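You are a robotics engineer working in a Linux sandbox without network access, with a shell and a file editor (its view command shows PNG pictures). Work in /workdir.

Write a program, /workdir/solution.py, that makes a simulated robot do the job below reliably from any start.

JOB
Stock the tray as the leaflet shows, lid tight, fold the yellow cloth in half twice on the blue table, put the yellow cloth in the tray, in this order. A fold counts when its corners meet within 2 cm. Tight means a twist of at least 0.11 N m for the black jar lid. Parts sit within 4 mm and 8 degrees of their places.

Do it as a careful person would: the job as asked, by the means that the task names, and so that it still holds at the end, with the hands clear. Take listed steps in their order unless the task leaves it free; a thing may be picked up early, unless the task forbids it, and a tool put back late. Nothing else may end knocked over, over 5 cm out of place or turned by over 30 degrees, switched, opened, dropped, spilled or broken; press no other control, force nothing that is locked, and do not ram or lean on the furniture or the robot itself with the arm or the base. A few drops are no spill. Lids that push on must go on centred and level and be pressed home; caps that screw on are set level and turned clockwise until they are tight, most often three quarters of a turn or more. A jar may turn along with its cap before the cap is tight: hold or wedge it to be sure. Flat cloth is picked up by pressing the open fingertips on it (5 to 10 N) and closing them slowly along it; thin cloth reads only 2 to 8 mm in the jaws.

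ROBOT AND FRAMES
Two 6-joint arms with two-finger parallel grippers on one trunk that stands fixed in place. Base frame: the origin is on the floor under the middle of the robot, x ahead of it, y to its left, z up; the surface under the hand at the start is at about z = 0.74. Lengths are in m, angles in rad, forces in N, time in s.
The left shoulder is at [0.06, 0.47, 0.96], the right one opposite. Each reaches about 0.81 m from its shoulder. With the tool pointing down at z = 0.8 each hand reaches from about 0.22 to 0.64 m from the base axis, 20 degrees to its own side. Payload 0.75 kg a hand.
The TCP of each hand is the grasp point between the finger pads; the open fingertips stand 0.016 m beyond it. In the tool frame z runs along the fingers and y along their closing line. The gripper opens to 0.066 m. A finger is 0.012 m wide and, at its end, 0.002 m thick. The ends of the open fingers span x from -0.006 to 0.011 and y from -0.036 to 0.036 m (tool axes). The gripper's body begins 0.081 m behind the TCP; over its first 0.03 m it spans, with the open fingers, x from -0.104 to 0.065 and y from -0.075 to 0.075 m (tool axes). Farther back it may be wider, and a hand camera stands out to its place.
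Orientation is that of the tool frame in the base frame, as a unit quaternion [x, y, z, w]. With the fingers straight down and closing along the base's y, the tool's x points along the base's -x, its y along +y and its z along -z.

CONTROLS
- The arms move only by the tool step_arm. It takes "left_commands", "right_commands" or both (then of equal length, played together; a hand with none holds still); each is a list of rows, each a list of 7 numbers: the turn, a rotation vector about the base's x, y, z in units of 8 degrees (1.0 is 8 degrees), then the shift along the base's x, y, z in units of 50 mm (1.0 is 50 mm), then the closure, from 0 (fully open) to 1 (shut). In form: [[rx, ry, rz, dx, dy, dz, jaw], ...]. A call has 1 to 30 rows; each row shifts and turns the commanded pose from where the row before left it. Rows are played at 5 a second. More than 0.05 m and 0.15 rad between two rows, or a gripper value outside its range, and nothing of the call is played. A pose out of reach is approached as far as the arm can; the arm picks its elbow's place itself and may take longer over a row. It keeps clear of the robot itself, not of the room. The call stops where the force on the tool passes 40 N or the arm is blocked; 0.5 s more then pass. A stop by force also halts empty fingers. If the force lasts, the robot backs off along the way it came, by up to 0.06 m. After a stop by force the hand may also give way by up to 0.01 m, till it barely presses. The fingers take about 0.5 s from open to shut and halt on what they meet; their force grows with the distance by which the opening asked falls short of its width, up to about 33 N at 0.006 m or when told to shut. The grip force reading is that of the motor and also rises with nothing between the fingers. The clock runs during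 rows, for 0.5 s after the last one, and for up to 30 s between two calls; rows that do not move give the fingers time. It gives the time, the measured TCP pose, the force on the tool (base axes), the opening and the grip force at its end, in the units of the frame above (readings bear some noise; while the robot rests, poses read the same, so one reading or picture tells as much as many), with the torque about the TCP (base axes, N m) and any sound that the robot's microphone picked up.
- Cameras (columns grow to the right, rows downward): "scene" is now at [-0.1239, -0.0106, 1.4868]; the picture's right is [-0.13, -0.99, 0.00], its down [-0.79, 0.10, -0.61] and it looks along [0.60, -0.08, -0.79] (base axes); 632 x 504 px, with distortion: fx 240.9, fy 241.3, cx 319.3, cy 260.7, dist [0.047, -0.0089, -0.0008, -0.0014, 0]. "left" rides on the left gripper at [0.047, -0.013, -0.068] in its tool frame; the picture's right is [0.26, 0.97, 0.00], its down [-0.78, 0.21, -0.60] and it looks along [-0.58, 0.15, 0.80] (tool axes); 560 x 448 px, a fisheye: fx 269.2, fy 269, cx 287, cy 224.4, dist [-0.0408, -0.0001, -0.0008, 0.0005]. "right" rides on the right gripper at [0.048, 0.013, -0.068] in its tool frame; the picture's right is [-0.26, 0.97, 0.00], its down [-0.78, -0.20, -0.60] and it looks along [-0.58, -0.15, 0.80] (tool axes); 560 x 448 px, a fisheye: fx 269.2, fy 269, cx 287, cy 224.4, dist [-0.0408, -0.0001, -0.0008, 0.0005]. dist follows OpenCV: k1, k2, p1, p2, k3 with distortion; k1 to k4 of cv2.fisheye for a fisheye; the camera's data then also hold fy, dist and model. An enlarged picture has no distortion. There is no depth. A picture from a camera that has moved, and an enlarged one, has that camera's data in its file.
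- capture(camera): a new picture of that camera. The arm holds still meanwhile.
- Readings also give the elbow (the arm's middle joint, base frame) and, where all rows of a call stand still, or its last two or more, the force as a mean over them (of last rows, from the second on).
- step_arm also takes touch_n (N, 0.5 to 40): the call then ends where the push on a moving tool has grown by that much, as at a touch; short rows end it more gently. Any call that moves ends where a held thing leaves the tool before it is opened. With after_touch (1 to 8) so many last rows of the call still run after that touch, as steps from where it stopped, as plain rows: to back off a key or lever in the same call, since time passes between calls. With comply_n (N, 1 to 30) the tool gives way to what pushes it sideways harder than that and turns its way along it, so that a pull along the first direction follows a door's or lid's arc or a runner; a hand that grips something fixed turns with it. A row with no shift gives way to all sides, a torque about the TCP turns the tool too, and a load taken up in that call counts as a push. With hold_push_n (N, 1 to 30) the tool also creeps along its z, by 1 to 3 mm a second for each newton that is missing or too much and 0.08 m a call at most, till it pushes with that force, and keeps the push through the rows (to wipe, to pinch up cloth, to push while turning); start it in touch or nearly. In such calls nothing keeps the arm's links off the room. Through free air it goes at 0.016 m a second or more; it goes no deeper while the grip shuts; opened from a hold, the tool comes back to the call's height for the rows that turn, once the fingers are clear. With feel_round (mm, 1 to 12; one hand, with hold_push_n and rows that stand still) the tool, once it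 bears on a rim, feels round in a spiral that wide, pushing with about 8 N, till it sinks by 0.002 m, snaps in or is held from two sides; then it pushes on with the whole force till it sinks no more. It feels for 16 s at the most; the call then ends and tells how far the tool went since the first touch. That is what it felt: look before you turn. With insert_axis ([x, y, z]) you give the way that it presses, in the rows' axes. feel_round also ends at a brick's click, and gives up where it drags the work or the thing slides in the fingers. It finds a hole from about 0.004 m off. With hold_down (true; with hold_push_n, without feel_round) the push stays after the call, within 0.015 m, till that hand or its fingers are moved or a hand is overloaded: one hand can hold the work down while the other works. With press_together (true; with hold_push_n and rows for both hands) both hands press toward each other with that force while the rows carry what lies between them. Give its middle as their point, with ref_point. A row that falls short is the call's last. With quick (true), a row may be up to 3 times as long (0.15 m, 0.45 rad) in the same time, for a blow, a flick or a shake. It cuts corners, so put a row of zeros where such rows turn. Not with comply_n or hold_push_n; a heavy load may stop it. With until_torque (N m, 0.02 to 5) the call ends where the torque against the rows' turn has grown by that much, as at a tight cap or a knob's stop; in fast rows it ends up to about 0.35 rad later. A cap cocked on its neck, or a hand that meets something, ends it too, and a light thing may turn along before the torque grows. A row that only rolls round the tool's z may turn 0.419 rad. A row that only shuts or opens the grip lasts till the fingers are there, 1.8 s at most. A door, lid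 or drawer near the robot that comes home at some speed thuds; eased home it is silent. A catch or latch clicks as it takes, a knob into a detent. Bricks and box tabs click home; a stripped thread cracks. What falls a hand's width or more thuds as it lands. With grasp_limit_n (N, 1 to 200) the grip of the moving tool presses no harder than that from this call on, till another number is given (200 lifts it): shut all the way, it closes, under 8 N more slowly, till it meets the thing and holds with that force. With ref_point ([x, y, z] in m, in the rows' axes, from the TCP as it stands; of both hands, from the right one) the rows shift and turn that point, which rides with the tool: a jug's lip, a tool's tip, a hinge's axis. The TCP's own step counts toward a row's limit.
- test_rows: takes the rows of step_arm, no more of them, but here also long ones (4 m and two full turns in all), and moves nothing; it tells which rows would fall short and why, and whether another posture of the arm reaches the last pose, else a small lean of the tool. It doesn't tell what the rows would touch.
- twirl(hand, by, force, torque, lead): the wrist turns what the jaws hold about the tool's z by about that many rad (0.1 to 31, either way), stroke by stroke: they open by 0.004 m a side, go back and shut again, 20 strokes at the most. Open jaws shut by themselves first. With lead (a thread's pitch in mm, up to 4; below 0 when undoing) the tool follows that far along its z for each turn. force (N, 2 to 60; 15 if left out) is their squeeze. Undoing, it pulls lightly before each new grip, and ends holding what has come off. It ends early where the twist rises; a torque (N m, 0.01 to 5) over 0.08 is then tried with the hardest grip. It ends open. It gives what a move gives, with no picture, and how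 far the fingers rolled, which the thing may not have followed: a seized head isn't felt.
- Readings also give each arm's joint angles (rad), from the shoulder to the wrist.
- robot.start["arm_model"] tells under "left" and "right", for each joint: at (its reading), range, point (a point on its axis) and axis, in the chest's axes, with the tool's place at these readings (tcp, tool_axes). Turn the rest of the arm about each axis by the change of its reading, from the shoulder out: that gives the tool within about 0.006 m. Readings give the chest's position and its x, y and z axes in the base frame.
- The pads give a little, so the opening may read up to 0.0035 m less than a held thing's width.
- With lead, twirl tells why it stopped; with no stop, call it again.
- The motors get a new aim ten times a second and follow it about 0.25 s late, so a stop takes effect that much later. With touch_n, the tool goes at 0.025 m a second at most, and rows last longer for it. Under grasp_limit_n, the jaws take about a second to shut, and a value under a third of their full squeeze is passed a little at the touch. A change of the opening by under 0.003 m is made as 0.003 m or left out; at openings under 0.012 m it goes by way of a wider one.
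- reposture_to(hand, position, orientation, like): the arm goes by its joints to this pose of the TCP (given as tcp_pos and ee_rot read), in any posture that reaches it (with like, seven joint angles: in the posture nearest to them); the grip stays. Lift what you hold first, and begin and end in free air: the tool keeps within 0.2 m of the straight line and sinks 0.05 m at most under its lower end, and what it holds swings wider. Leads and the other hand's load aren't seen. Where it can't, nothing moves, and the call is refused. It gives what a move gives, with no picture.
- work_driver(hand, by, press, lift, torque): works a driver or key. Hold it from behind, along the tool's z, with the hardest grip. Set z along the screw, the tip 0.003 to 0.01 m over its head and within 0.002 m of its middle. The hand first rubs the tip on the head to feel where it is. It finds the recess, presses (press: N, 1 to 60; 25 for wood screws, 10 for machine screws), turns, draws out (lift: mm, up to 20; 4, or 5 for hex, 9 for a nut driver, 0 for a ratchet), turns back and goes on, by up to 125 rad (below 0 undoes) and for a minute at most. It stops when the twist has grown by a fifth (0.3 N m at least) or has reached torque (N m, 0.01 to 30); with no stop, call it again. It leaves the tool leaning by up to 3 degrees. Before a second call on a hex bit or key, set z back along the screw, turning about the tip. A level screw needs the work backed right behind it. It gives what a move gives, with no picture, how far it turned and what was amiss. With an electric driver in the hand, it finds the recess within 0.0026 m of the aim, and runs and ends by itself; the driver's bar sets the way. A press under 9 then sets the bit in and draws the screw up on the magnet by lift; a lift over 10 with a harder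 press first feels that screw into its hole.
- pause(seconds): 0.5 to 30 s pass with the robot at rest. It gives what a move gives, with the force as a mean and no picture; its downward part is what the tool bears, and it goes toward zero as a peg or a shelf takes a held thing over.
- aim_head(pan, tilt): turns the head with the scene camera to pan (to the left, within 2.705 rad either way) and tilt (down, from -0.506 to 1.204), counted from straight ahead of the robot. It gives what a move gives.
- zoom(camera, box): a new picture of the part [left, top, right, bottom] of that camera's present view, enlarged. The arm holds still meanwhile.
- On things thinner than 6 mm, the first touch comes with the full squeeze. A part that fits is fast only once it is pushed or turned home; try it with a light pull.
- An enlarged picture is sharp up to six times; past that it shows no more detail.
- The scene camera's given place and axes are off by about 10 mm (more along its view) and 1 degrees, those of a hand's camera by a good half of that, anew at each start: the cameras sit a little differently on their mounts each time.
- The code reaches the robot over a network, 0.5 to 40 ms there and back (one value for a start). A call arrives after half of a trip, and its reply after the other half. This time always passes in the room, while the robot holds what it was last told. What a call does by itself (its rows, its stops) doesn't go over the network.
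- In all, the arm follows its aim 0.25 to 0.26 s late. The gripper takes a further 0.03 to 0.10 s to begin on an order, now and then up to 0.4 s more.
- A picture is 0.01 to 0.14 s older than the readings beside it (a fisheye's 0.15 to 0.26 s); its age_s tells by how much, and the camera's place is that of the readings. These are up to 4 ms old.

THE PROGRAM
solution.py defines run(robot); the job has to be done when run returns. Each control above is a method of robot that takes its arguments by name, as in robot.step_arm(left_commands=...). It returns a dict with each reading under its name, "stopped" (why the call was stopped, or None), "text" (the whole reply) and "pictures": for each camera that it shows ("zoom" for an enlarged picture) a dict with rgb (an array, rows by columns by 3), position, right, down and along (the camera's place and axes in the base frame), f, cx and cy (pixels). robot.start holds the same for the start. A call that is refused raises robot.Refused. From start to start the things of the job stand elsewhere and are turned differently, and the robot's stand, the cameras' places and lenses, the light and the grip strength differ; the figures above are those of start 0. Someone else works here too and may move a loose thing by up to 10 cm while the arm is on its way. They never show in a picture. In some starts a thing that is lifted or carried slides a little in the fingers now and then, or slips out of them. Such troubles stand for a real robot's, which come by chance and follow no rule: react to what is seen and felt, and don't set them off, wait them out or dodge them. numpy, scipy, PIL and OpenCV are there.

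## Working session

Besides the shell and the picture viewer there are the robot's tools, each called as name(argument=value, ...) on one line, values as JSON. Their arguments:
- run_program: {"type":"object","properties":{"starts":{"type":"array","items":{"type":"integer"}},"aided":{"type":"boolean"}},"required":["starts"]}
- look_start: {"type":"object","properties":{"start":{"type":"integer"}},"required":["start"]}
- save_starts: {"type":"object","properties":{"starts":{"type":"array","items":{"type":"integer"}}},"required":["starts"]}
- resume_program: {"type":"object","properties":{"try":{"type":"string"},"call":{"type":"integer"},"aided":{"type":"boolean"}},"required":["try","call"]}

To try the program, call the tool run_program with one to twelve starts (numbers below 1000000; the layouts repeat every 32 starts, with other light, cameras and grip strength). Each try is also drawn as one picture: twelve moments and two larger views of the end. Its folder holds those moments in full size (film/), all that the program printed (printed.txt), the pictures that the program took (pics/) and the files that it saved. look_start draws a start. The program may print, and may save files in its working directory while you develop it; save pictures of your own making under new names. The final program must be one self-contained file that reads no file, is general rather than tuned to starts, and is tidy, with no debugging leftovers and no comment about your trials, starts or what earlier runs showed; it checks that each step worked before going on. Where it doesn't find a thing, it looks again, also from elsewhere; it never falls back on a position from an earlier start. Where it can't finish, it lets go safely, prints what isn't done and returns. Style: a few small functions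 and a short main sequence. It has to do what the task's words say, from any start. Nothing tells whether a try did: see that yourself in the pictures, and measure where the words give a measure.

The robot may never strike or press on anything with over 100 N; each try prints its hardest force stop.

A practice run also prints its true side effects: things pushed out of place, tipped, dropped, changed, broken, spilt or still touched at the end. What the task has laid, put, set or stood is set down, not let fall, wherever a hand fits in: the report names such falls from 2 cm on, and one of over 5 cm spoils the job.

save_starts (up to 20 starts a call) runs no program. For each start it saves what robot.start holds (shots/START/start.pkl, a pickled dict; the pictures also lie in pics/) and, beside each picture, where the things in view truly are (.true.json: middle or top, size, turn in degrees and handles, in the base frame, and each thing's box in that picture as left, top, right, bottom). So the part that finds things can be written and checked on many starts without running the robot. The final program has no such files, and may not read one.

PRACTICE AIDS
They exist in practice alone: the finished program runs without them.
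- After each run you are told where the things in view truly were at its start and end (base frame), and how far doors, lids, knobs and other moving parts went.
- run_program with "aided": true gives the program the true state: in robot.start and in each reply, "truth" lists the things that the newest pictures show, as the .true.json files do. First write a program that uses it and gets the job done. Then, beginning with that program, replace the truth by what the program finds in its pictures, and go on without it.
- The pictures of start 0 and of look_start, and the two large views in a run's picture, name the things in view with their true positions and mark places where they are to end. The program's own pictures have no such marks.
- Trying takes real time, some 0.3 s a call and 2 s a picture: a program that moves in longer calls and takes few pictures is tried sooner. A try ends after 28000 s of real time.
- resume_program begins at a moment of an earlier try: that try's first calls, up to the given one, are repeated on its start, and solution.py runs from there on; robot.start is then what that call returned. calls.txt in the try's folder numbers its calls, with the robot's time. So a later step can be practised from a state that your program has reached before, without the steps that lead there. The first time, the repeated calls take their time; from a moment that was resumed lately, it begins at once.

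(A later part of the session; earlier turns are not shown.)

```bash
cd /workdir && cat src/80_cloth.py src/85_handling.py src/90_main.py
```

```text
# ---------------------------------------------------------------- seeing the cloth

SIDE, THICK = 0.32, 0.002  # of the square cloth
INSET = 0.011  # how far from a corner its edge is pinched

Spot = namedtuple("Spot", "at out layers rim")  # a place on the rim, the way out from there, and the rim round it
End = namedtuple("End", "pose width flaw")  # x points out of the middle of a square end; how far it is from square
Tip = namedtuple("Tip", "at sides doubt")  # the doubt is under 1.5 for a true corner lying flat


class Outline:
    """The cloth's outline on the table in one picture."""

    def __init__(self, bench, view, centre=(0.53, 0.1), radius=0.46, layers=1):
        grid = plane_grid(np.subtract(centre[:2], radius), np.add(centre[:2], radius), 0.001, TABLE + THICK * layers)
        pixels = view.project(grid)
        rgb = sample(view.plain, pixels)
        yellow = (rgb[..., 0] + rgb[..., 1] - 2 * rgb[..., 2]) / (rgb.sum(-1) + 15) > 0.13
        shown = view.contains(pixels) & bench.on_table(grid, 0.002) & ~bench.tray.covers(grid - (0.012, 0, 0), 0.014)
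        yellow = cv2.morphologyEx(np.uint8(yellow & shown & (rgb.sum(-1) > 75)), cv2.MORPH_OPEN, np.ones((2, 2)), anchor=(0, 0))
        rims = cv2.findContours(largest(yellow > 0), cv2.RETR_EXTERNAL, cv2.CHAIN_APPROX_NONE)[0]
        if not rims or len(rims[0]) < 100:
            raise Trouble("the cloth was not found")
        j, i = rims[0][:, 0].T
        self.share, self.centre = cv2.contourArea(rims[0]) / 1e6 / SIDE ** 2, grid[i, j].mean(0)
        free = cv2.erode(np.uint8(shown), np.ones((5, 5)), borderValue=0)[i, j] & ~view.hidden(grid[i, j])
        along = np.cumsum(np.r_[0, length(np.diff(cv2.blur(grid[i, j], (1, 5)), axis=0))])
        even = np.searchsorted(along, np.arange(0, along[-1], 0.001))
        self.points, self.free, self.view, self.layers = grid[i, j][even], free[even] > 0, view, layers

    def tips(self):
        """The outline's pointed places."""
        points = self.points
        before, after = np.roll(points, 12, 0) - points, np.roll(points, -12, 0) - points
        sharp = (unit(before) * unit(after)).sum(1)
        peaks = sharp == np.max([np.roll(sharp, k) for k in range(-10, 11)], 0)
        for k in np.flatnonzero(peaks & (sharp > -0.7) & (np.cross(before, after)[:, 2] < 0)):
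            arms = [(k + way * np.arange(4, 24)) % len(points) for way in (1, -1)]
            if self.free[np.concatenate(arms)].all():
                middles = np.array([points[arm].mean(0) for arm in arms])
                sides = unit([np.linspace(-1, 1, len(arm)) @ (points[arm] - points[k]) for arm in arms])
                bent = max(np.cross(points[arm] - middle, side)[:, 2].std() for arm, middle, side in zip(arms, middles, sides))
                meet = middles[0] + sides[0] * np.linalg.lstsq(sides.T * [1, -1], middles[1] - middles[0], rcond=None)[0][0]
                blunt, angle = length(points - meet).min(), np.degrees(np.arccos(np.clip(sides[0] @ sides[1], -1, 1)))
                at = meet if blunt < 0.003 else points[k]
                doubt = max(blunt + 2 * bent - 0.003, 0) / 0.002 + abs(angle - 90) / 10 + self.creases(at, sides)
                yield Tip(at, sides, doubt)

    def creases(self, at, sides):
        """How strongly shadows of folds or other layers show just inside a tip."""
        patch = at + plane_grid((0.004, 0.004), (0.036, 0.036), 0.001, 0)[..., :2] @ sides
        shade = np.log(blur(sample(self.view.rgb, self.view.project(patch))[..., :2].sum(-1), 1.5) + 1)
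        return np.clip((np.percentile(np.hypot(*np.gradient(shade)), 95) - 0.01) / 0.015, 0, 2.5)

    def spot(self, at, out, around=0.045):
        return Spot(at, out, self.layers, self.points[length(self.points - at) < around][::round(around / 0.015)])

    def spots(self, tip):
        """The two places beside a tip where the fingers can close along one of its sides."""
        wide = max(abs(np.cross(*tip.sides)[2]), 0.6)
        return [self.spot(tip.at + INSET / wide * edge, -side) for edge, side in (tip.sides, tip.sides[::-1])]

    def on_end(self, end, side, inset):
        """The place on a square end this far from its left (1) or right (-1) corner, as seen from outside."""
        return self.spot(apply(end.pose, (0, side * (inset - end.width / 2), 0)), end.pose[:3, 0])

    def beside(self, tip, far):
        """The two places on the rim this far from a tip."""
        k = length(self.points - tip.at).argmin()
        runs = [self.points[(k + round(way * far * 1000) + np.array([-15, 0, 15])) % len(self.points)] for way in (1, -1)]
        return [self.spot(at, unit(np.cross(after - before, UP))) for before, at, after in runs]

    def bulge(self, start, end):
        """How far the rim keeps from the straight line between two of its places."""
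        return cKDTree(self.points).query(np.linspace(start, end, 12)[2:-2])[0].max()

    def shift_of(self, spot):
        """How far the rim round a spot has to be shifted to lie on this outline, and how well it then does."""
        shifts = plane_grid((-0.03, -0.03), (0.03, 0.03), 0.001, 0).reshape(-1, 3)
        rim = spot.rim[self.view.contains(self.view.project(spot.rim))]
        misses = np.minimum(cKDTree(self.points).query(rim + shifts[:, None])[0], 0.006).mean(1)
        best = (misses + 0.02 * length(shifts)).argmin()
        return shifts[best], misses[best]

    def end(self, out, depth=0.1):
        """The best fit of a square end that faces about this way."""
        fits = []
        for turn in np.radians(bearing(out) + np.arange(-40, 40.1, 0.5)):
            x, y, _ = apply(frame(turn=-turn * UP), self.points).T
            x, y = x[x > x.max() - depth], y[x > x.max() - depth]
            front, left, right = (np.median(v[v > v.max() - 0.015]) for v in (x, y, -y))
            misses = np.abs([x - front, y - left, y + right]).min(0)
            pose = frame(turn=turn * UP) @ frame((front, (left - right) / 2, self.centre[2]))
            fits.append((np.minimum(misses, 0.008).mean(), pose, left + right))
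        _, pose, width = min(fits, key=lambda fit: fit[0])
        edge = [(0, y, 0) for y in np.linspace(-width, width, 30) / 2] + [(-0.035, y / 2, 0) for y in (-width, width)]
        return End(pose, width, cKDTree(self.points).query(apply(pose, edge))[0].max())


def see_cloth(bench, layers=1):
    return Outline(bench, bench.look(bench.spot(0.2, 0.3), 0.33), layers=layers)


# ---------------------------------------------------------------- handling the cloth

TIPS = np.array([0.002, 0, 0.016])  # the fingertips in tool axes
SPANS = {1: 0.03, 2: 0.049, 4: 0.04}  # by layers: how far apart the fingers are set down for a pinch
PRELOAD = 2
SPRING = {1: 0.011, 2: 0.014}  # by layers: how far a pinched edge springs out when the fingers let go


class Pick(namedtuple("Pick", "cost spot pose span")):
    """A tool pose from which the fingers, set down a span apart, pinch the cloth at a spot."""

    def moved(self, by):
        return self._replace(pose=shifted(self.pose, by), spot=self.spot._replace(at=self.spot.at + by, rim=self.spot.rim + by))


def fingertips(arm):
    return apply(arm.pose, TIPS)


def level(point, height=0.0):
    return np.r_[point[:2], TABLE + height]


def holding(*arms):
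    return all(arm.closure == 1 and arm.width > 0.0008 for arm in arms)


def heading_of(arm, turn=0.0):
    """The hand's heading after turning it by some degrees, as far as its wrist can roll all over the table."""
    ahead = bearing(arm.pose[:3, 3] - arm.shoulder)
    heading = ahead + wrapped(bearing(np.cross(arm.pose[:3, 1], UP)) - ahead) + turn
    return np.clip(heading, -130 - 35 * arm.sign, 130 - 35 * arm.sign)


def reaching(arm, grip):
    """Tool pose for this pose of the fingertips, tilted outward as far as the reach needs."""
    axis = unit(np.cross(grip[:3, 3] - arm.shoulder, UP))
    poses = [nudged(grip, np.r_[0, 0, 0, np.radians(tilt) * axis]) @ frame(-TIPS) for tilt in range(0, 75, 3)]
    return next((pose for pose in poses if arm.stretch(pose) < REACH - 0.018), poses[-1])


def carry(grips, way, speed=0.2):
    """Take the cloth through the poses of the way, in which `grips` gives each hand's fingertips."""
    def misses(pose):
        return max(length(fingertips(arm) - (pose @ grip)[:3, 3]) for arm, grip in grips.items())

    for _ in range(3):  # near the end of its reach, an arm's own friction can stop a move
        stopped = together({arm: [reaching(arm, pose @ grip) for pose in way] for arm, grip in grips.items()}, speed)
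        if not stopped or not holding(*grips):
            break
        way = way[np.argmin([misses(pose) for pose in way]):]
    if not holding(*grips) or misses(way[-1]) > 0.025:
        raise Trouble("the cloth could not be carried")


def draw_along(arm, points, turn=0.0, speed=0.2):
    carry({arm: tool((0, 0, 0), heading_of(arm, turn))}, [frame(point) for point in points], speed)


def pinching(bench, arm, spot, heading, lean, things):
    """A way to close the fingers over the rim at a spot, with the outer one on the table."""
    span, rise = SPANS[spot.layers], THICK * (spot.layers - 0.4)
    centre = frame(level(spot.at + (0.008 - span / 2) * spot.out, rise / 2), rise / span * np.cross(UP, spot.out))
    toe = TIPS + (np.clip(lean / 800, -0.006, 0.007), 0, 0)  # a leaning finger stands on its corner
    pose = centre @ tool((0, 0, 0), heading, lean) @ frame(-toe)
    roll = abs(wrapped(heading - bearing(spot.at - arm.shoulder))) / 90
    cost = effort(arm, pose, span, things) if bench.on_table(spot.at + 0.008 * spot.out) else np.inf
    return Pick(cost + abs(lean) / 12 + roll ** 2 + max(arm.stretch(pose) - 0.57, 0) * 100, spot, pose, span)


def best_pinching(bench, arm, spots, headings=None, leans=(0, 10, 20, -10, -20, 28, 36)):
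    things, best = bench.obstacles(), Pick(np.inf, None, None, None)
    for lean in leans:
        for spot in spots if abs(lean) / 12 < best.cost else ():
            picks = [pinching(bench, arm, spot, heading, lean, things) for heading in headings or bearing(spot.out) + np.array([90, -90])]
            best = min(best, *picks, key=lambda pick: pick.cost)
    return best


def bearing_down(*arms, sliding=None):
    """Options of a move that presses straight down: the soft arms are aimed aslant, but not along a way of sliding."""
    aslant = sum(unit(arm.give(-UP)) for arm in arms)
    return {"hold_push_n": 6, "insert_axis": unit(aslant if sliding is None else aslant - sliding * (sliding @ aslant)).tolist()}


def sweep(arm, spot):
    """Bear down on the open fingertips and close them, while the inner one keeps its place and the outer one the table."""
    arm.play(arm.rest(5), **bearing_down(arm))
    start, span, arm.drive[1] = arm.pose, arm.width, 1
    inward, rise = np.array([0, -np.sign(start[:3, 1] @ spot.out), 0]) / 2, THICK * (spot.layers - 0.4)
    pivot = frame(apply(start, TIPS + span * inward) + arm.give(-PRELOAD * spot.out))
    widths = np.linspace(span, 0, 10)
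    rolls = [rise * (1 / max(width, 0.018) - 1 / max(span, 0.018)) * np.cross(UP, spot.out) for width in widths]
    poses = [pivot @ frame(turn=roll) @ frame(turn=turn_of(start)) @ frame(-TIPS - width * inward) for width, roll in zip(widths, rolls)]
    rows, arm.closure = arm.rows(poses + poses[-1:], [1] * 11), 1.0
    rows = [row[:6] + [closure_for(width)] for row, width in zip(rows, [span, *widths])]
    stopped = arm.play(rows + arm.rest(2), **bearing_down(arm, sliding=spot.out))
    trace("sweep", arm.side, arm.width, "moved", np.round(1000 * (fingertips(arm) - apply(start, TIPS)), 1), "of", round(500 * span), arm.force, (stopped or "")[:40])  #DEV
    if arm.width > 0.012:
        arm.closure = closure_for(arm.width)


def pinch(bench, arm, pick):
    """Pinch the cloth up where the hand's camera finds the spot; gives whether the hand holds it."""
    for attempt in range(3 * (pick.cost < np.inf)):
        arm.closure = closure_for(pick.span)
        bench.travel(arm, arm.within_reach(pick.pose @ frame((0, 0, -0.09))))
        radius = length(pick.spot.rim - pick.spot.at).max() + 0.06
        shift, miss = Outline(bench, arm.look(), pick.spot.at, radius, pick.spot.layers).shift_of(pick.spot)
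        trace("spot", arm.side, pick.spot.at, np.round(shift * 1000), round(miss * 1000, 1))  #DEV
        if miss > 0.0045:
            break
        pick = pick.moved(shift)
        arm.move(raised(pick.pose, 0.03))
        arm.lower(shifted(pick.pose, unit(arm.give(UP)) * (0.004 + 0.001 * pick.spot.layers)))
        for _ in range(2):
            if arm.closure < 1:
                sweep(arm, pick.spot)
        trace("off", np.round(1000 * (fingertips(arm) - apply(pick.pose, TIPS) + pick.span / 2 * pick.spot.out), 1))  #DEV
        arm.rise(0.008)
        arm.look(); trace("pinch", arm.side, pick.spot.at, round(bearing(pick.spot.out)), np.round(pick.pose[:3, 2], 2), "width", arm.width, attempt, "tips", fingertips(arm), "truth", cloth_truth(arm))  #DEV
        if holding(arm):
            return True
        release(arm, width=pick.span)
        pick = pick.moved(-0.006 * pick.spot.out)
    return False


def pinch_all(bench, picks):
    return all(pinch(bench, arm, pick) for arm, pick in picks.items())


def release(*arms, width=0.04):
    for arm in arms:
        arm.closure = closure_for(width)
    poses = {arm: raised(arm.pose, width / 2 * abs(arm.pose[2, 1])) for arm in arms}  # a tilted hand's lower finger sinks
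    together({arm: [pose] * 4 + [arm.within_reach(pose @ frame((0, 0, -up))) for up in (0.04, 0.1)] for arm, pose in poses.items()}, 0.12)


def put_down(bench):
    """Whatever the hands still hold of the cloth, lay it on the free table."""
    for arm in bench.arms[::-1]:
        if holding(arm) and not (arm is bench.right and holding(bench.left)):
            way = [level(fingertips(arm), 0.4), bench.spot(0.12, 0.15, 0.4), bench.spot(0.25, 0.22 + 0.1 * arm.sign, 0.04)]
            together({arm: [reaching(arm, tool(point, heading_of(arm))) for point in way]})
        release(arm)
        bench.park(arm)


def aside(bench, y, least):
    """How far from the tray to work so as to be at this y between the arms, but at least so far."""
    return max(y - bench.spot(0, 0)[1], least)


def between(bench):
    """The level pose between the two pinches whose y axis points from the right one to the left one."""
    left, right = map(fingertips, bench.arms)
    return frame((left + right) / 2, np.radians(bearing(left - right) - 90) * UP)


def lay(bench, grips, stage, path):
    """Hang the cloth over the path's first (x, z) in the stage's axes, and draw its lower part along the table."""
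    start, way = between(bench), [stage @ frame((x, 0, z)) for x, z in path]
    start[2, 3] = max(start[2, 3] + 0.1, TABLE + 0.14)
    carry(grips, [nudged(start, part * gap(start, way[0])) for part in np.linspace(0, 1, 5)] + way[1:2])
    carry(grips, way[2:], 0.12)


def lay_over_edge(bench, grips, y, drop):
    """Let the cloth hang by this drop before the table, and draw it over the near edge."""
    path = (0.07, drop + 0.05), (-0.03, drop + 0.03), (-0.03, drop - 0.05), (0.1, drop - 0.09), (drop - 0.025, 0.11)
    lay(bench, grips, frame(bench.spot(0, y), turn_of(bench.desk)), path)


def lay_out(bench, margin, drop):
    """Lay the cloth out from whatever the hands hold; the right one keeps this margin from the tray."""
    yaw, span = bearing(bench.desk[:3, 0]), min(length(fingertips(bench.left) - fingertips(bench.right)), 0.34)
    turn = wrapped(yaw - bearing(between(bench)[:3, 0]))
    trace("apart", round(span, 3), round(turn))  #DEV
    lay_over_edge(bench, {arm: tool((0, arm.sign * span / 2, 0), heading_of(arm, turn) - yaw) for arm in bench.arms}, margin + span / 2, drop)


def set_down(bench):
    """Draw the cloth out to its end, lower it as far as there is room for the hands, and open the right one."""
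    things, paths = bench.obstacles(), {}
    for arm in bench.arms:
        poses = [reaching(arm, tool(level(fingertips(arm) + (0.12 - z) * 0.7 * bench.desk[:3, 0], z), heading_of(arm)))
                 for z in np.arange(0.02, 0.1, 0.01)]
        paths[arm] = [next((pose for pose in poses if clearance(pose, 0.05, things) > 0.008), arm.pose)]
    together(paths, 0.12)
    release(bench.right)


# ---------------------------------------------------------------- spreading the cloth

def shake_out(bench, anchor):
    """Lift the cloth by a tip with the left hand, let it hang, and draw it out on the table, keeping hold.

    What lies farthest from where it was held before (the anchor) is likely to be a corner. Gives the tip's doubt."""
    arm, way, outline = bench.left, unit(bench.spot(0.3, 0.4) - bench.spot(0, 0)), see_cloth(bench)
    tips, choices = list(outline.tips()), []
    fars = [0.2 if anchor is None else length(tip.at - anchor) for tip in tips]
    for tip, far in zip(tips, fars):
        pick = best_pinching(bench, arm, outline.spots(tip))
        doubt = min(tip.doubt, 1) if far > max(0.25, max(fars) - 0.02) else tip.doubt + 1
        choices.append((pick.cost / 4 + doubt + 5 * (far < 0.12), doubt, pick))
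    for _, doubt, pick in sorted(choices, key=lambda c: c[0])[:4]:
        if pinch(bench, arm, pick):
            start = bench.spot(0.03, aside(bench, -0.135, 0.02))
            draw_along(arm, [level(fingertips(arm), 0.04), level((pick.spot.at + outline.centre) / 2, 0.25)])
            path = [(0.12, 0.48), (0, 0.48), (0.03, 0.44), (0.13, 0.39), (0.29, 0.23), (0.445, 0.04), (0.465, 0.02)]
            turn = wrapped(2 * (bearing(way) - bearing(pick.spot.out))) / 2
            draw_along(arm, [level(start + far * way, z) for far, z in path], turn, 0.17)
            return doubt
    raise Trouble("the cloth could not be picked up")


def best_chord(bench, outline, anchor):
    """The picks by which the cloth is likeliest to hang open, with none for the left hand if it keeps its anchor.

    Gives them with the doubts that the left and the right one are at corners, or None if no pair will do."""
    left, right = bench.arms
    tips, weight, best = list(outline.tips()), np.clip(3 * (1 - outline.share), 0.3, 1.5), (11, None)
    lefts = [({left: best_pinching(bench, left, outline.spots(tip))}, tip) for tip in tips] + [({}, anchor)] * bool(anchor)
    for tip in tips:
        pick = best_pinching(bench, right, outline.spots(tip))
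        for picks, other in lefts:
            chord = other.at - tip.at
            far, doubts = length(chord), min(tip.doubt, 3) + min(other.doubt, 3)
            if far > 0.35 and other is anchor and outline.share < 0.7:  # opposite corners would fold it in two
                side = best_pinching(bench, right, outline.beside(tip, 0.09))
                best = min(best, (side.cost / 4 + doubts + 2, ({right: side}, other.doubt, 3)), key=lambda b: b[0])
            if 0.18 < far < 0.35 and chord @ bench.desk[:3, 1] > -0.05:
                cost = pick.cost / 4 + sum(p.cost / 4 + 1.5 for p in picks.values()) + weight * doubts
                cost += abs(far - 0.305) / 0.04 + outline.bulge(tip.at, other.at) / 0.01 + 4 * (far < 0.29 and outline.share > 0.6)
                best = min(best, (cost, ({**picks, right: pick}, other.doubt, tip.doubt)), key=lambda b: b[0])
    trace("chord", round(best[0], 1), best[1] and [p.spot.at for p in best[1][0].values()], best[1] and best[1][1:])  #DEV
    return best[1]


def free_edge(bench, outline):
    """The picks at the two ends of the cloth's near edge, if that lies flat, whole and within reach."""
    end = outline.end(-bench.desk[:3, 0], 0.06)
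    trace("step", round(outline.share, 2), "end", round(end.width, 3), round(end.flaw, 3), round(bearing(end.pose[:3, 0])))  #DEV
    if outline.share > 0.6 and abs(end.width - SIDE) < 0.02 and end.flaw < 0.02:
        picks = {arm: best_pinching(bench, arm, [outline.on_end(end, arm.sign, INSET)], [bearing(end.pose[:3, 0]) + 90 * arm.sign])
                 for arm in bench.arms}
        return picks if all(pick.cost < np.inf for pick in picks.values()) else None


def spread(bench):
    """Open the cloth out until one of its edges lies free towards the robot; gives the picks at its two ends."""
    left, doubt, lays = bench.left, 3, 0
    for _ in range(16):
        bench.park(*[arm for arm in bench.arms if not holding(arm)])
        outline, anchor = see_cloth(bench), Tip(level(fingertips(left)), None, doubt) if holding(left) else None
        snap(bench, "spread", outline)  #DEV
        edge = free_edge(bench, outline)
        chord = best_chord(bench, outline, anchor) if not edge and lays < 4 else None
        if anchor and (not chord or left in chord[0]):
            release(left)
        if edge:
            return edge
        if not chord:
            bench.park()
            doubt, lays = shake_out(bench, anchor and anchor.at), 0
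        elif pinch_all(bench, chord[0]):
            margin, drop = (0.05, 0.29) if chord[2] < 2 or outline.share > 0.7 else (0.1, 0.26)
            lay_out(bench, aside(bench, -0.11, margin), drop)
            set_down(bench)
            doubt, lays = chord[1] + 0.5, lays + 1
        else:
            release(*chord[0])
            lays += 0.5
    raise Trouble("the cloth could not be spread out")


# ---------------------------------------------------------------- folding the cloth

def take_end(bench, picks, most, stances):
    """Pinch an end of the cloth with both hands; gives their grips, at most so far apart, with these headings and leans."""
    if not pinch_all(bench, picks):
        raise Trouble("the cloth could not be picked up")
    span = min(length(fingertips(bench.left) - fingertips(bench.right)) + 0.004, most)
    return {arm: tool((0, arm.sign * span / 2, 0), *stance) for arm, stance in zip(bench.arms, stances)}


def fold_back(bench, grips, layers, sideways):
    """Bring the held end back onto the one that trails on the table, and let go; gives the cloth's outline."""
    held, outline = between(bench), see_cloth(bench, layers)
    end = outline.end(-held[:3, 0])
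    snap(bench, "lay", outline)  #DEV
    trace("trailing", layers, round(end.width, 3), round(end.flaw, 3), round(bearing(end.pose[:3, 0])), apply(inv(end.pose), held[:3, 3]).round(3), end.pose[:3, 3].round(4))  #DEV
    if abs(end.width - SIDE / layers) > 0.02 or end.flaw > 0.022 or apply(inv(end.pose), held[:3, 3])[0] > -0.2:
        raise Trouble("the cloth did not lie flat")
    goal = end.pose @ frame((-SPRING[layers], -sideways(end), 0), np.pi * UP)
    carry(grips, [goal @ frame((x, 0, z)) for x, z in ((0.14, 0.115), (0.05, 0.065), (0, 0.004 + 0.004 * layers))], 0.1)
    snap(bench, "held")  #DEV
    release(*grips, width=SPANS[layers])
    bench.park()
    return see_cloth(bench, 2 * layers)


def first_fold(bench):
    """Fold the cloth so that its corners meet near the robot."""
    grips = take_end(bench, spread(bench), SIDE - 2 * INSET, ((-90, 0), (90, 0)))
    lay_over_edge(bench, grips, aside(bench, 0.06, 0.2), 0.3)
    outline = fold_back(bench, grips, 1, lambda end: 0)
    snap(bench, "fold1", outline)  #DEV
    return outline


def bear_on(bench, grips, width):
    """Press on the cloth with the fingertips at these poses, so far apart."""
    for arm, grip in grips.items():
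        arm.closure, pose = closure_for(width), reaching(arm, grip)
        bench.travel(arm, arm.within_reach(raised(pose, 0.035)))
        arm.lower(raised(pose, 0.006))
    play_both({arm: arm.rest(5) for arm in grips}, **bearing_down(*grips))
    for arm in grips:
        arm.drive[1] = 1
        trace("bear", arm.side, fingertips(arm), np.round(1000 * (fingertips(arm) - grips[arm][:3, 3]), 1), arm.force)  #DEV


def lift(*arms):
    together({arm: [arm.within_reach(raised(arm.pose, 0.05))] for arm in arms}, 0.12)


def turn_strip(bench, outline):
    """Slide the strip round under two fingertips, till its right end faces the robot."""
    start = outline.end(-bench.desk[:3, 0], 0.1).pose @ frame((-SIDE / 4, 0, 0), np.pi * UP)
    goal = frame(bench.spot(0.185, aside(bench, 0.085, 0.2), start[2, 3] - TABLE), turn_of(bench.desk) - np.pi / 2 * UP)
    grips = {arm: tool((0, 0.12 * arm.sign, 0), 130 - 40 * arm.sign) for arm in bench.arms}
    bear_on(bench, {arm: start @ grip for arm, grip in grips.items()}, 0)
    way = [nudged(start, gap(start, goal) * np.repeat([min(1.4 * part, 1), part], 3)) for part in np.linspace(0, 1, 7)[1:]]
    spots = {arm: shifted(grip, apply(inv(start), fingertips(arm)) - grip[:3, 3]) for arm, grip in grips.items()}
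    together({arm: [reaching(arm, pose @ grip) for pose in way] for arm, grip in spots.items()}, 0.11, **bearing_down(*grips, sliding=np.eye(3)[0]))
    lift(*grips)
    bench.park()
    outline = see_cloth(bench, 2)
    snap(bench, "turned", outline)  #DEV
    return outline


def second_fold(bench, outline):
    """Fold the strip with the hands leaning apart, so that its corners meet near the robot."""
    (left, right), insets = bench.arms, (0.026, 0.013)
    end = outline.end(-bench.desk[:3, 0], 0.25)
    ahead = bearing(end.pose[:3, 0]) + 180
    trace("strip", round(outline.share, 3), round(end.width, 3), round(end.flaw, 3), round(bearing(end.pose[:3, 0])), end.pose[:3, 3].round(4))  #DEV
    for arm, inset, leans in zip(bench.arms, insets, ((0, -6), (-8, -14, -20, -26))):
        if not pinch(bench, arm, best_pinching(bench, arm, [outline.on_end(end, arm.sign, inset)], [ahead + 90 * arm.sign], leans)):
            raise Trouble("the cloth could not be picked up")
        if arm is left:
            left.move(tool(fingertips(left), ahead + 90, -26) @ frame(-TIPS), speed=0.15)
    span = min((fingertips(right) - fingertips(left)) @ end.pose[:3, 1] + 0.004, SIDE / 2 - sum(insets))
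    grips = {arm: tool((0, arm.sign * span / 2, 0), 90 * arm.sign, -18) for arm in bench.arms}
    snap(bench, "gathered")  #DEV
    lay_over_edge(bench, grips, aside(bench, -0.01, 0.115), 0.285)
    v = bench.look(bench.spot(0.05, aside(bench, -0.01, 0.115)), 0.09); trace('laid', (0,), cloth_truth(), [a.width for a in bench.arms]); draw('laid', v.rgb)  #DEV
    outline = fold_back(bench, grips, 2, lambda end: end.width / 2 - insets[0] - 0.005 - span / 2)
    snap(bench, "fold2", outline)  #DEV
    return outline


def stow(bench, outline):
    """Draw the folded cloth by its last crease round and over the tray's wall, so that its layers stay flat."""
    arm, end = bench.right, outline.end(bench.desk[:3, 0])
    spot = outline.on_end(end, 1, end.width / 2)
    if not pinch(bench, arm, best_pinching(bench, arm, [spot], [bearing(spot.out) + 90], (12, 20, 28))):
        raise Trouble("the folded cloth could not be picked up")
    snap(bench, "stow1")  #DEV
    well, height = bench.tray.pose @ frame((*Tray.WELL, 0)), 0.055
    (x, y, _), yaw = apply(inv(well), spot.at - SIDE / 4 * spot.out), np.radians(wrapped(bearing(spot.out) - bearing(well[:3, 0])))
    way = [frame((x - x * np.sin(a), y + x - x * np.cos(a), height), (yaw * (1 - a / 1.57) - a) * UP) for a in np.linspace(0, 1.57, 6)]
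    way += [frame((0, y, z), -1.57 * UP) for y, z in ((0.03, height), (-0.005, 0.02))]
    for part in (way[:2], way[2:]):
        carry({arm: tool((SIDE / 4 - 0.032, 0, 0), 90, 12)}, [well @ pose for pose in part], 0.08)
    release(arm, width=0.05)
    bench.park()
    snap(bench, "end")  #DEV
# ---------------------------------------------------------------- the job

def set_up(bench):
    bench.park()
    bench.find_tray()
    bench.calibrate()
    bench.map_table()


def fold_and_stow(bench):
    """Fold the cloth twice and put it in the tray; whatever goes wrong, spread it out and begin again."""
    bench.heap = bench.heap[:0]
    for attempts_left in reversed(range(4)):
        try:
            checkpoint(bench, "cloth")  #DEV
            strip = turn_strip(bench, first_fold(bench))
            checkpoint(bench, "turned")  #DEV
            packet = second_fold(bench, strip)
            checkpoint(bench, "fold2")  #DEV
            return stow(bench, packet)
        except Trouble as trouble:
            trace("trouble", trouble); snap(bench, "trouble")  #DEV
            if not attempts_left:
                raise trouble
            put_down(bench)


def run(robot):
    robot = Rec(robot)  #DEV
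    bench = Bench(robot)
    jar, lid, *others = bench.parts
    steps = [("find the tray", set_up), ("stock the jar", stock, jar), ("set its lid on", stock, lid), ("tighten the lid", tighten, lid),
             *[("stock the " + part.name, stock, part) for part in others], ("fold the cloth and put it in the tray", fold_and_stow)]
    while steps:
        _, step, *things = steps[0]
        try:
            step(bench, *things)
        except (Trouble, robot.Refused) as trouble:
            print(f"Stopped: {trouble}. Not done: " + "; ".join(name for name, *_ in steps))
            return put_down(bench)
        trace("done", steps[0][0]); report() if "stick" in steps[0][0] else 0; checkpoint(bench, "step")  #DEV
        steps.pop(0)
    print("The job is done.")
```

```bash
cd /workdir && cat src/40_tray.py src/50_parts.py dev/harness.py build.py
```

```text
# ---------------------------------------------------------------- the tray

class Tray:
    """The tray's shape: origin under its middle, the rack of holes towards +x."""

    HALF, HEIGHT, RACK = np.array([0.154, 0.12]), 0.03, 0.086
    WELL, FLOOR = np.array([-0.034, 0.0]), 0.006  # middle and height of the open compartment's floor
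    HOLES = {"jar": (0.080, 0.023), "spray": (0.010, 0.016), "roll-on": (-0.043, 0.0108), "stick": (-0.092, 0.0089)}

    def __init__(self, pose):
        self.pose = pose

    def hole(self, name):
        return apply(self.pose, (0.12, self.HOLES[name][0], self.HEIGHT))

    def edges(self, eye, reach):
        """Points, tangents, wood-side normals and pixel bias of the outline and, for a close fit, the rims."""
        parts, (x, y), rack = [], self.HALF, self.RACK

        def line(start, end, z, bias=0.0):
            points = np.linspace((*start, z), (*end, z), int(length(np.subtract(end, start)) / 0.006))[1:-1]
            inward = np.cross(UP, unit(points[-1] - points[0]))
            return points, np.tile(inward, (len(points), 1)), np.full(len(points), bias)

        corners = [(rack, -y), (x, -y), (x, y), (rack, y), (-x, y), (-x, -y), (rack, -y)]
        for i, ends in enumerate(zip(corners, corners[1:])):
            points, inward, bias = line(*ends, self.HEIGHT)
            ahead = (eye - points[0]) @ inward[0]
            if ahead < -0.01:
                parts.append((points * [1, 1, 0], 0 * inward + UP, bias))
            if i < 3 and (ahead > 0 or reach < 9):
                parts.append((points, inward, bias))
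            elif ahead > 0.01:  # a wall with a rounded top
                outward = unit(np.cross(np.cross(inward[0], UP), eye - points[0]))
                parts.append((points + 0.003 * (inward - UP + outward * np.sign(outward[2])), inward, bias))
        if reach < 9:
            parts.append(line((rack - 3e-4, y), (rack - 3e-4, -y), self.HEIGHT, 1.2))
            for centre, radius in self.HOLES.values():
                out = np.array([towards(a) for a in np.linspace(0, 360, int(radius * 1500), endpoint=False)])
                parts.append(((0.12, centre, self.HEIGHT) + radius * out, out, np.full(len(out), -0.3)))
        points, inward, bias, along = (np.concatenate(a) for a in zip(*[
            (p, n, b, np.gradient(p, axis=0)) for p, n, b in parts]))
        return points, unit(along), inward, bias

    @staticmethod
    def contrast(colours, edges, reach):
        red, blue = colours[..., 0], colours[..., 2]
        wood = red - 0.7 * blue if reach < 9 else 100 * (red - blue) / (red + blue + 20)
        return wood[:, 2:] - wood[:, :-2]

    def surface(self, step=0.007):
        points = plane_grid(-self.HALF, self.HALF + 1e-6, step, self.HEIGHT).reshape(-1, 3)
        points[np.abs(points[:, :2] - self.WELL).max(1) < 0.112, 2] = self.FLOOR
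        return apply(self.pose, points)

    def covers(self, points, margin=0.0):
        return np.all(np.abs(apply(inv(self.pose), points)[..., :2]) < self.HALF + margin, axis=-1)


def rough_tray(view):
    """Where the picture best shows a wooden rectangle with four dark holes on blue."""
    grid = plane_grid((0.1, -0.7), (0.9, 0.7), 0.003, TABLE + Tray.HEIGHT)
    rgb = sample(view.rgb, view.project(grid))
    wood = np.clip((rgb[..., 0] - rgb[..., 2]) / (rgb.sum(-1) + 10) * 6, -1, 1).astype(np.float32)
    dark = np.log(blur(rgb[..., 0], 6) + 5) - np.log(blur(rgb[..., 0], 1) + 5)
    patch = plane_grid((-0.21, -0.21), (0.2101, 0.2101), 0.003, 0)
    best = (-np.inf, None)
    for yaw in np.radians(np.arange(-45, 46, 3)):
        local = apply(frame(turn=-yaw * UP), patch)[..., :2]
        outside = (np.abs(local) - Tray.HALF).max(-1)
        outline = (outside < 0) * (outside > -0.03) / 1.0 - (outside > 0) * (outside < 0.03) / 1.0
        holes = sum(length(local - (0.12, y)) < radius for y, radius in Tray.HOLES.values()) / 1.0
        score = sum(cv2.matchTemplate(image, np.float32(mask / np.abs(mask).sum()), cv2.TM_CCORR)
                    for image, mask in ((wood, outline), (dark, holes)))
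        i, j = np.unravel_index(score.argmax(), score.shape)
        if score[i, j] > best[0]:
            best = (score[i, j], frame((*grid[i + 70, j + 70, :2], TABLE), yaw * UP))
    return best[1]


# ---------------------------------------------------------------- the parts

class Part:
    """A turned part: its outline from the foot to the top as (height, radius, colour from there on), in mm."""

    def __init__(self, name, grip, *outline):
        self.name, self.grip, self.pose = name, grip / 1000, None
        self.outline = np.array([point[:2] for point in outline]) / 1000
        self.colours = np.array([point[2] for point in outline[:-1]])
        self.normals = unit(np.diff(self.outline, axis=0))[:, ::-1] * [-1, 1]
        self.height, self.radius = self.outline.max(0)

    def girth(self, z):
        return np.interp(z, *self.outline[:self.outline[:, 0].argmax() + 1].T, left=0, right=0)

    def rings(self, step):
        """Height, radius, outward normal (up, out) and stretch number of rings all over the surface."""
        rings = []
        for i, (start, end) in enumerate(zip(self.outline, self.outline[1:])):
            count = int(length(end - start) / step) + 1
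            rings += [(*(start + (end - start) * (k + 0.5) / count), *self.normals[i], i) for k in range(count)]
        return np.array(rings).T

    def hides(self, points, eye):
        """Which of these points the part itself hides from the eye."""
        ray = points[:, None] + unit(eye - points)[:, None] * np.arange(0.002, 0.06, 0.002)[:, None]
        return ((length(ray[..., :2]) < self.girth(ray[..., 2]) - 5e-4) & (ray[..., 2] < self.outline[-1, 0])).any(1)

    def edges(self, eye, reach):
        """Points, tangents, inward normals and pixel bias of the outline and the borders between colours."""
        z, r, up, out, _ = self.rings(0.002)
        cosine = (out * r + up * (z - eye[2])) / (out * length(eye[:2]) + 1e-9)
        z, r, up, out, cosine = (a[np.abs(cosine) < 1] for a in (z, r, up, out, cosine))
        parts = []
        for side in (1, -1):
            angle = np.arctan2(eye[1], eye[0]) + side * np.arccos(cosine)
            parts.append((around(z, r, angle), around(out, -up, angle), -around(up, out, angle)))
        for i, (z, r) in enumerate(self.outline[1:-1]):
            angle = np.linspace(0, 2 * np.pi, int(r * 3000), endpoint=False)
            points, faces = around(z, r, angle), [around(*normal, angle) for normal in self.normals[i:i + 2]]
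            seen = [((eye - points) * face).sum(1) > 0 for face in faces]
            convex = np.linalg.det(self.normals[i:i + 2]) < 0
            use = (seen[0] != seen[1]) & convex | seen[0] & seen[1] & (self.colours[i] != self.colours[i + 1])
            parts.append((points[use], around(0, 1, angle + np.pi / 2)[use], -(faces[0] + faces[1])[use]))
        points, along, inward = (np.concatenate(a) for a in zip(*parts))
        shown = ~self.hides(points, eye)
        return points[shown], along[shown], inward[shown], np.zeros(shown.sum())

    @staticmethod
    def contrast(colours, edges, reach):
        root = 16 * np.sqrt(np.maximum(colours, 0))
        change = root[:, 2:] - root[:, :-2]
        return length(change - 0.5 * change.mean(-1, keepdims=True))

    def surface(self, step=0.005):
        """Points all over the part, their normals and their colours."""
        z, r, up, out, stretch = self.rings(step)[..., None]
        angle = np.linspace(0, 2 * np.pi, 14, endpoint=False)
        return (around(z, r, angle).reshape(-1, 3), around(up, out, angle).reshape(-1, 3),
                self.colours[stretch.astype(int)].repeat(len(angle)))

    def probes(self, eye):
        """For each colour, points that show it to the eye; for None, points just beside the part."""
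        points, normals, colours = self.surface()
        sight = unit(eye - points)
        shown = ((sight * normals).sum(1) > 0.2) & ~self.hides(points, eye)
        probes = {colour: points[shown & (colours == colour)] for colour in set(colours[shown])}
        rim, along, inward = self.edges(eye, 0)[:3]
        sight = unit(eye - rim)
        across = unit(np.cross(along, sight))
        beside = rim - 0.004 * across * np.sign((across * inward).sum(1))[:, None]
        return {**probes, None: beside[~self.hides(beside - 0.03 * sight, eye)]}

    def stance(self, heading=None):
        """Its pose on a level surface through the origin: upright, or lying with its top towards `heading`."""
        if heading is None:
            return np.eye(4)
        foot, top = self.outline[2:4, 1].max(), self.radius
        slope = np.arctan((top - foot) / self.height)
        return (frame(UP * (foot + top) / 2, np.radians(heading) * UP) @ frame(turn=(0, np.pi / 2 - slope, 0))
                @ frame(-UP * self.height / 2))

    def match(self, view, stance, places):
        """How well the picture shows the part in this stance at each of the places, from 0 to 1."""
        scores = {}
        for colour, points in self.probes(apply(inv(stance), view.eye - places.mean(0))).items():
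            points = apply(stance, points[::len(points) // 24 + 1])
            pixels = view.project(places[:, None] + points)
            if colour is not None:
                scores[colour] = (sample(view.likeness(colour), pixels) * view.contains(pixels)).mean(1)
            else:
                beside = 1 - np.max([sample(view.likeness(c), pixels) for c in set(self.colours)], 0).mean(1)
        return np.mean(np.sqrt(list(scores.values())), 0) ** 2 * beside

    def search(self, view, places):
        """Where on these places the picture shows the part, upright or lying; None if it does not."""
        coloured, found = np.max([blur(view.likeness(colour), 2) for colour in set(self.colours)], 0), []
        for stance in map(self.stance, [None, *range(0, 360 if self.height > self.radius else 0, 12)]):
            near = places[sample(coloured, view.project(places + apply(stance, UP * self.height / 2))) > 0.2]
            if len(near):
                scores = self.match(view, stance, near)
                found.append((scores.max() * (1 + stance[2, 2]), shifted(stance, near[scores.argmax()])))
        found = [pose for score, pose in sorted(found, key=lambda f: -f[0])[:5] if score > 0.2]
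        fits = [self.refine([view], pose) for pose in found]
        pose, share = max(fits, key=lambda f: f[1] + 0.05 * f[0][2, 2], default=(None, 0))
        trace("search", self.name, [(round(f[0][2, 2]), round(f[1], 2)) for f in fits], None if pose is None else pose[:3, 3])  #DEV
        return pose if share > 0.6 else None

    def refine(self, views, pose, spread=None, axes=np.eye(4), reach=0.005):
        """The pose fitted to the pictures' edges, and the share of them that match.

        It may shift and turn by about `spread` in the given axes; by default it stays on its surface.
        """
        spread = spread or [0.01, 0.01, 0.0007, 1e-3, 1e-3, 1e-3 if pose[2, 2] > 0.5 else 0.2]
        pivot = frame(apply(pose, UP * self.grip), turn_of(axes))

        def place(x):
            return [pivot @ frame(x[:3], x[3:]) @ inv(pivot) @ pose] * len(views)

        pixels = min(view.picture["f"] / length(view.eye - pivot[:3, 3]) for view in views) * reach
        x, shares = fit_shape(views, self, place, spread, reaches=np.maximum(pixels / np.array([1, 1, 2, 4, 8]), 2.5))
        return place(x)[0], shares.mean()


def around(z, r, angle):
    return np.stack(np.broadcast_arrays(r * np.cos(angle), r * np.sin(angle), z), -1)


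def make_parts():
    """The parts in the leaflet's order, each with the height at which it is gripped."""
    return [
        Part("jar", 33, (0, 0, "white"), (0, 22.2, "white"), (19.4, 22.3, "green"), (36.2, 22.3, "white"),
             (39, 22.2, "white"), (41.5, 19.1, "white"), (51, 19.1, "white"), (51, 16.5, "white"), (49.3, 16.5, "balm"),
             (49.3, 0)),
        Part("lid", 8, (0, 0, "black"), (0, 22.9, "black"), (14, 22.9, "black"), (14, 0)),
        Part("spray", 50, (0, 0, "brown"), (0, 13, "brown"), (1.4, 14.7, "brown"), (16.3, 14.9, "label"),
             (25.4, 14.9, "brown"), (35, 14.7, "brown"), (41, 11.5, "brown"), (44, 7, "brown"), (44.5, 10.2, "lime"),
             (56.5, 10.1, "lime"), (57, 8.3, "lime"), (76.8, 7.6, "lime"), (78, 6.5, "lime"), (78, 0)),
        Part("roll-on", 42, (0, 0, "brown"), (0, 9.4, "brown"), (1, 9.9, "brown"), (21.9, 10.1, "orange"),
             (46.1, 10.1, "brown"), (50.2, 10, "orange"), (68.5, 10, "orange"), (69.8, 9.1, "orange"), (69.8, 0)),
        Part("stick", 54, (0, 0, "wood"), (0, 6.2, "wood"), (3.3, 7.8, "wood"), (60, 7.9, "wood"), (66, 7.1, "wood"),
             (73, 10.7, "wood"), (82, 10.8, "wood"), (86.5, 7.5, "wood"), (88, 0))]


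import pickle, time, os, sys, traceback
np.set_printoptions(precision=4, suppress=True, linewidth=200)
REC = None
def trace(*a):
    if REC: REC.log(*a)
    elif os.environ.get('TRACE'): print(*a)
def keep(name, thing):
    if REC: pickle.dump(thing, open(f'{REC.n:04d}_{name}.pkl', 'wb'))
def draw(name, image):
    if REC: cv2.imwrite(f'{REC.n:04d}_{name}.png', np.uint8(np.clip(image, 0, 255))[..., ::-1])
def truth(name):
    return REC.truth.get(name)
class Rec:
    def __init__(s, robot):
        global REC
        REC = s; s.truth = {}
        s._r = robot; s.Refused = robot.Refused; s.start = robot.start; s.n = 0; s.t0 = time.time()
        s.f = open('log.pkl', 'wb'); s.txt = open('log.txt', 'w'); s._dump('start', {}, robot.start); s.last = robot.start
    def _dump(s, name, kw, r):
        q = {k: v for k, v in r.items() if k != 'pictures'}
        q['pictures'] = {k: {a: b for a, b in v.items() if a != 'rgb'} for k, v in r.get('pictures', {}).items()}
        for k, v in r.get('pictures', {}).items(): cv2.imwrite(f'p{s.n:04d}_{k}.png', np.asarray(v['rgb'])[..., ::-1], [cv2.IMWRITE_PNG_COMPRESSION, 1])
        for t in r.get('truth', None) or []: s.truth[t['name']] = t
        pickle.dump((s.n, name, kw, q), s.f); s.f.flush()
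    def log(s, *a):
        print(f'[{s.n} t={s.last.get("time", 0):.0f}]', *a, file=s.txt, flush=True)
    def __getattr__(s, name):
        fn = getattr(s._r, name)
        def call(**kw):
            r = fn(**kw); s.n += 1; s._dump(name, kw, r)
            if 'time' in r: s.last = r
            return r
        return call

def checkpoint(b, name):
    import copy
    robot = b.robot; b.robot = None
    for a in b.arms: a.robot = None; a.reply = {k: v for k, v in a.reply.items() if k != 'pictures'}
    head = b.head; b.head = dict(head, rgb=np.zeros(np.shape(head['rgb']), np.uint8))
    import zlib
    plain = lambda o: dict(o.__dict__)
    state = dict(plain(b), arms=None, left=plain(b.left), right=plain(b.right), tray=b.tray.pose, parts=[p.pose for p in b.parts], loose=[p.name for p in b.loose], truth=REC.truth)
    open(f'{REC.n:04d}_{name}.state', 'wb').write(zlib.compress(pickle.dumps(state)))
    b.robot = robot; b.head = head
    for a in b.arms: a.robot = robot
def restore(robot, blob):
    import zlib, base64
    state = pickle.loads(zlib.decompress(base64.b64decode(blob) if isinstance(blob, str) else blob))
    b = Bench.__new__(Bench); b.__dict__.update(state); b.robot = robot
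    if REC: REC.truth = {**state['truth'], **REC.truth}
    for side in ('left', 'right'):
        a = Arm.__new__(Arm); a.__dict__.update(state[side]); a.robot = robot; setattr(b, side, a)
    b.arms = (b.left, b.right); b.tray = Tray(state['tray']); b.parts = make_parts()
    for p, pose in zip(b.parts, state['parts']): p.pose = pose
    b.loose = [p for p in b.parts if p.name in state['loose']]
    return b
def report(*names):
    for n in names or ('white tester jar','black jar lid','tester spray','orange roll-on','massage stick','wooden tray'):
        t=truth(n)
        if t: trace('truth',{k:v for k,v in t.items() if k not in('box','size','foot_top_z')})
def cloth_truth(arm=None):
    t=truth('yellow cloth')
    if not t: return None
    return np.array(t['own_corners']).round(3).tolist(), t['lies_open']
def gaps():
    c=np.array(truth('yellow cloth')['own_corners']); return [round(1000*length(c[i]-c[j])) for i,j in ((0,1),(1,2),(2,3),(3,0),(0,2),(1,3))]
def snap(b,name,outline=None):
    if not REC: return
    if outline and name=='spread': v=outline.view
    elif name=='end': v=b.look(apply(b.tray.pose,(-0.03,0,0)),0.13)
    elif name in('fold1','fold2','turned','patted'): v=b.look(outline.centre,0.16 if name in('fold1','turned') else 0.11)
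    else: v=b.look(b.spot(0.18,0.1 if name!='hang' else -0.1,0.08 if name in('hang','lay') else 0),0.3 if name=='lay' else 0.22)
    t=truth('yellow cloth')
    if name=='spread' and b.robot.last['time']>VARIANT.get('limit',380): raise b.robot.Refused('practice time is up')
    trace('snap',name,cloth_truth(),gaps(),[(a.side,fingertips(a).round(3),a.width) for a in b.arms if holding(a)])
    img=np.uint8(v.rgb).copy(); px=lambda p:tuple(int(round(u)) for u in v.project(p))
    if outline and name=='spread':
        for p in outline.points[::4]: cv2.circle(img,px(p),0,(255,0,255),-1)
        for tip in outline.tips():
            cv2.circle(img,px(tip.at),4,(255,0,0) if tip.doubt<1.5 else (0,0,0),1); cv2.putText(img,f'{tip.doubt:.1f}',px(tip.at-unit(tip.sides.sum(0))*0.015),0,0.5,(255,255,255),1,cv2.LINE_AA)
    for k,c in enumerate(t['own_corners'] if t else []):
        cv2.circle(img,px(c),2,(0,255,0),-1); cv2.putText(img,f'{k}',px(np.add(c,(-0.015,0.0,0))),0,0.55,(0,255,0),1,cv2.LINE_AA)
    cv2.putText(img,f'{REC.n} {name} {t["lies_open"]} {[g for g in gaps() if g<100] if name not in ("spread","lay") else ""}',(3,20),0,0.7,(255,255,255),2,cv2.LINE_AA)
    draw('snap',img)
def clear_table(b):
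    NAMES=dict(zip('jar lid spray roll-on stick'.split(),('white tester jar','black jar lid','tester spray','orange roll-on','massage stick')))
    for again in range(3):
        try: b.survey(b.loose[0])
        except Trouble: pass
        missed=[]
        for part in sorted([p for p in b.loose if p.pose is not None],key=lambda p:-p.height*(p.pose[2,2]>0.5)):
            things=b.obstacles(part)
            c,arm,hand=min(((effort(a,h,opening(part),things)+abs(l)/15,a,h) for a in b.arms for l,h in holds(part,part.pose)[::2]),key=lambda c:c[0])
            if c==np.inf: missed.append(part); continue
            other=b.left if arm is b.right else b.right; b.park(other)
            arm.closure=1-opening(part,0.025)/OPEN
            b.travel(arm,arm.within_reach(raised(hand,0.07))); arm.move(raised(hand,0.02),hand)
            if arm.grip(0,3)<0.006: missed.append(part); arm.move(arm.within_reach(raised(hand,0.12))); continue
            arm.move(arm.within_reach(raised(hand,0.12)),tool((b.desk[0,3]-0.045,0.15*arm.sign,0.87),bearing(-hand[:3,0])),speed=0.24)
            if arm.width<0.006: missed.append(part)
            arm.grip(OPEN,2)
            part.pose=None
        for p in missed: p.pose=None
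        b.loose=missed
        if not missed: break
    b.loose=[]; b.heap=np.zeros((0,3))
def resumed(robot):
    t,call,closure,blob=min(STATES,key=lambda s:abs(s[0]-robot.start['time']))
    robot=Rec(robot); robot.n=call; b=restore(robot,blob)
    for a in b.arms: a.reply=robot.start; a.closure=closure.get(a.side,a.closure)
    return b
"""joins src/*.py; `python3 build.py` gives the final program, `python3 build.py exp/x.py` a practice program"""
import sys,glob,re
text=''.join(open(f).read() for f in sorted(glob.glob('/workdir/src/*.py')))
if len(sys.argv)>1:
    text+='\n\n'+open('/workdir/dev/harness.py').read()+'\n\n'+open(sys.argv[1]).read()
    if len(sys.argv)>2:
        import base64,pickle
        states=[]
        for a in sys.argv[2:]:
            folder,calls=a.split(':'); calls=[int(c) for c in calls.split(',')]
            for call in calls:
                st=[f for f in sorted(glob.glob(f'/workdir/runs/{folder}/*.state')) if int(f.split('/')[-1][:4])<=call][-1]
                f=open(f'/workdir/runs/{folder}/log.pkl','rb'); closure={}
                while True:
                    try: n,name,kw,q=pickle.load(f)
                    except EOFError: break
                    if n>call: break
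                    for side in('left','right'):
                        if side+'_commands' in kw: closure[side]=kw[side+'_commands'][-1][6]
                    if 'time' in q: t=q['time']
                states.append((t,call,closure,base64.b64encode(open(st,'rb').read()).decode()))
        text+='\nSTATES=%r\n'%states
    open('/workdir/solution.py','w').write(text)
    open('/workdir/dev/sol.py','w').write(text)
else:
    text=''.join(l for l in text.splitlines(True) if not l.rstrip().endswith('#DEV')).rstrip()+'\n'
    open('/workdir/solution.py','w').write(text)
compile(text,'solution.py','exec')
```

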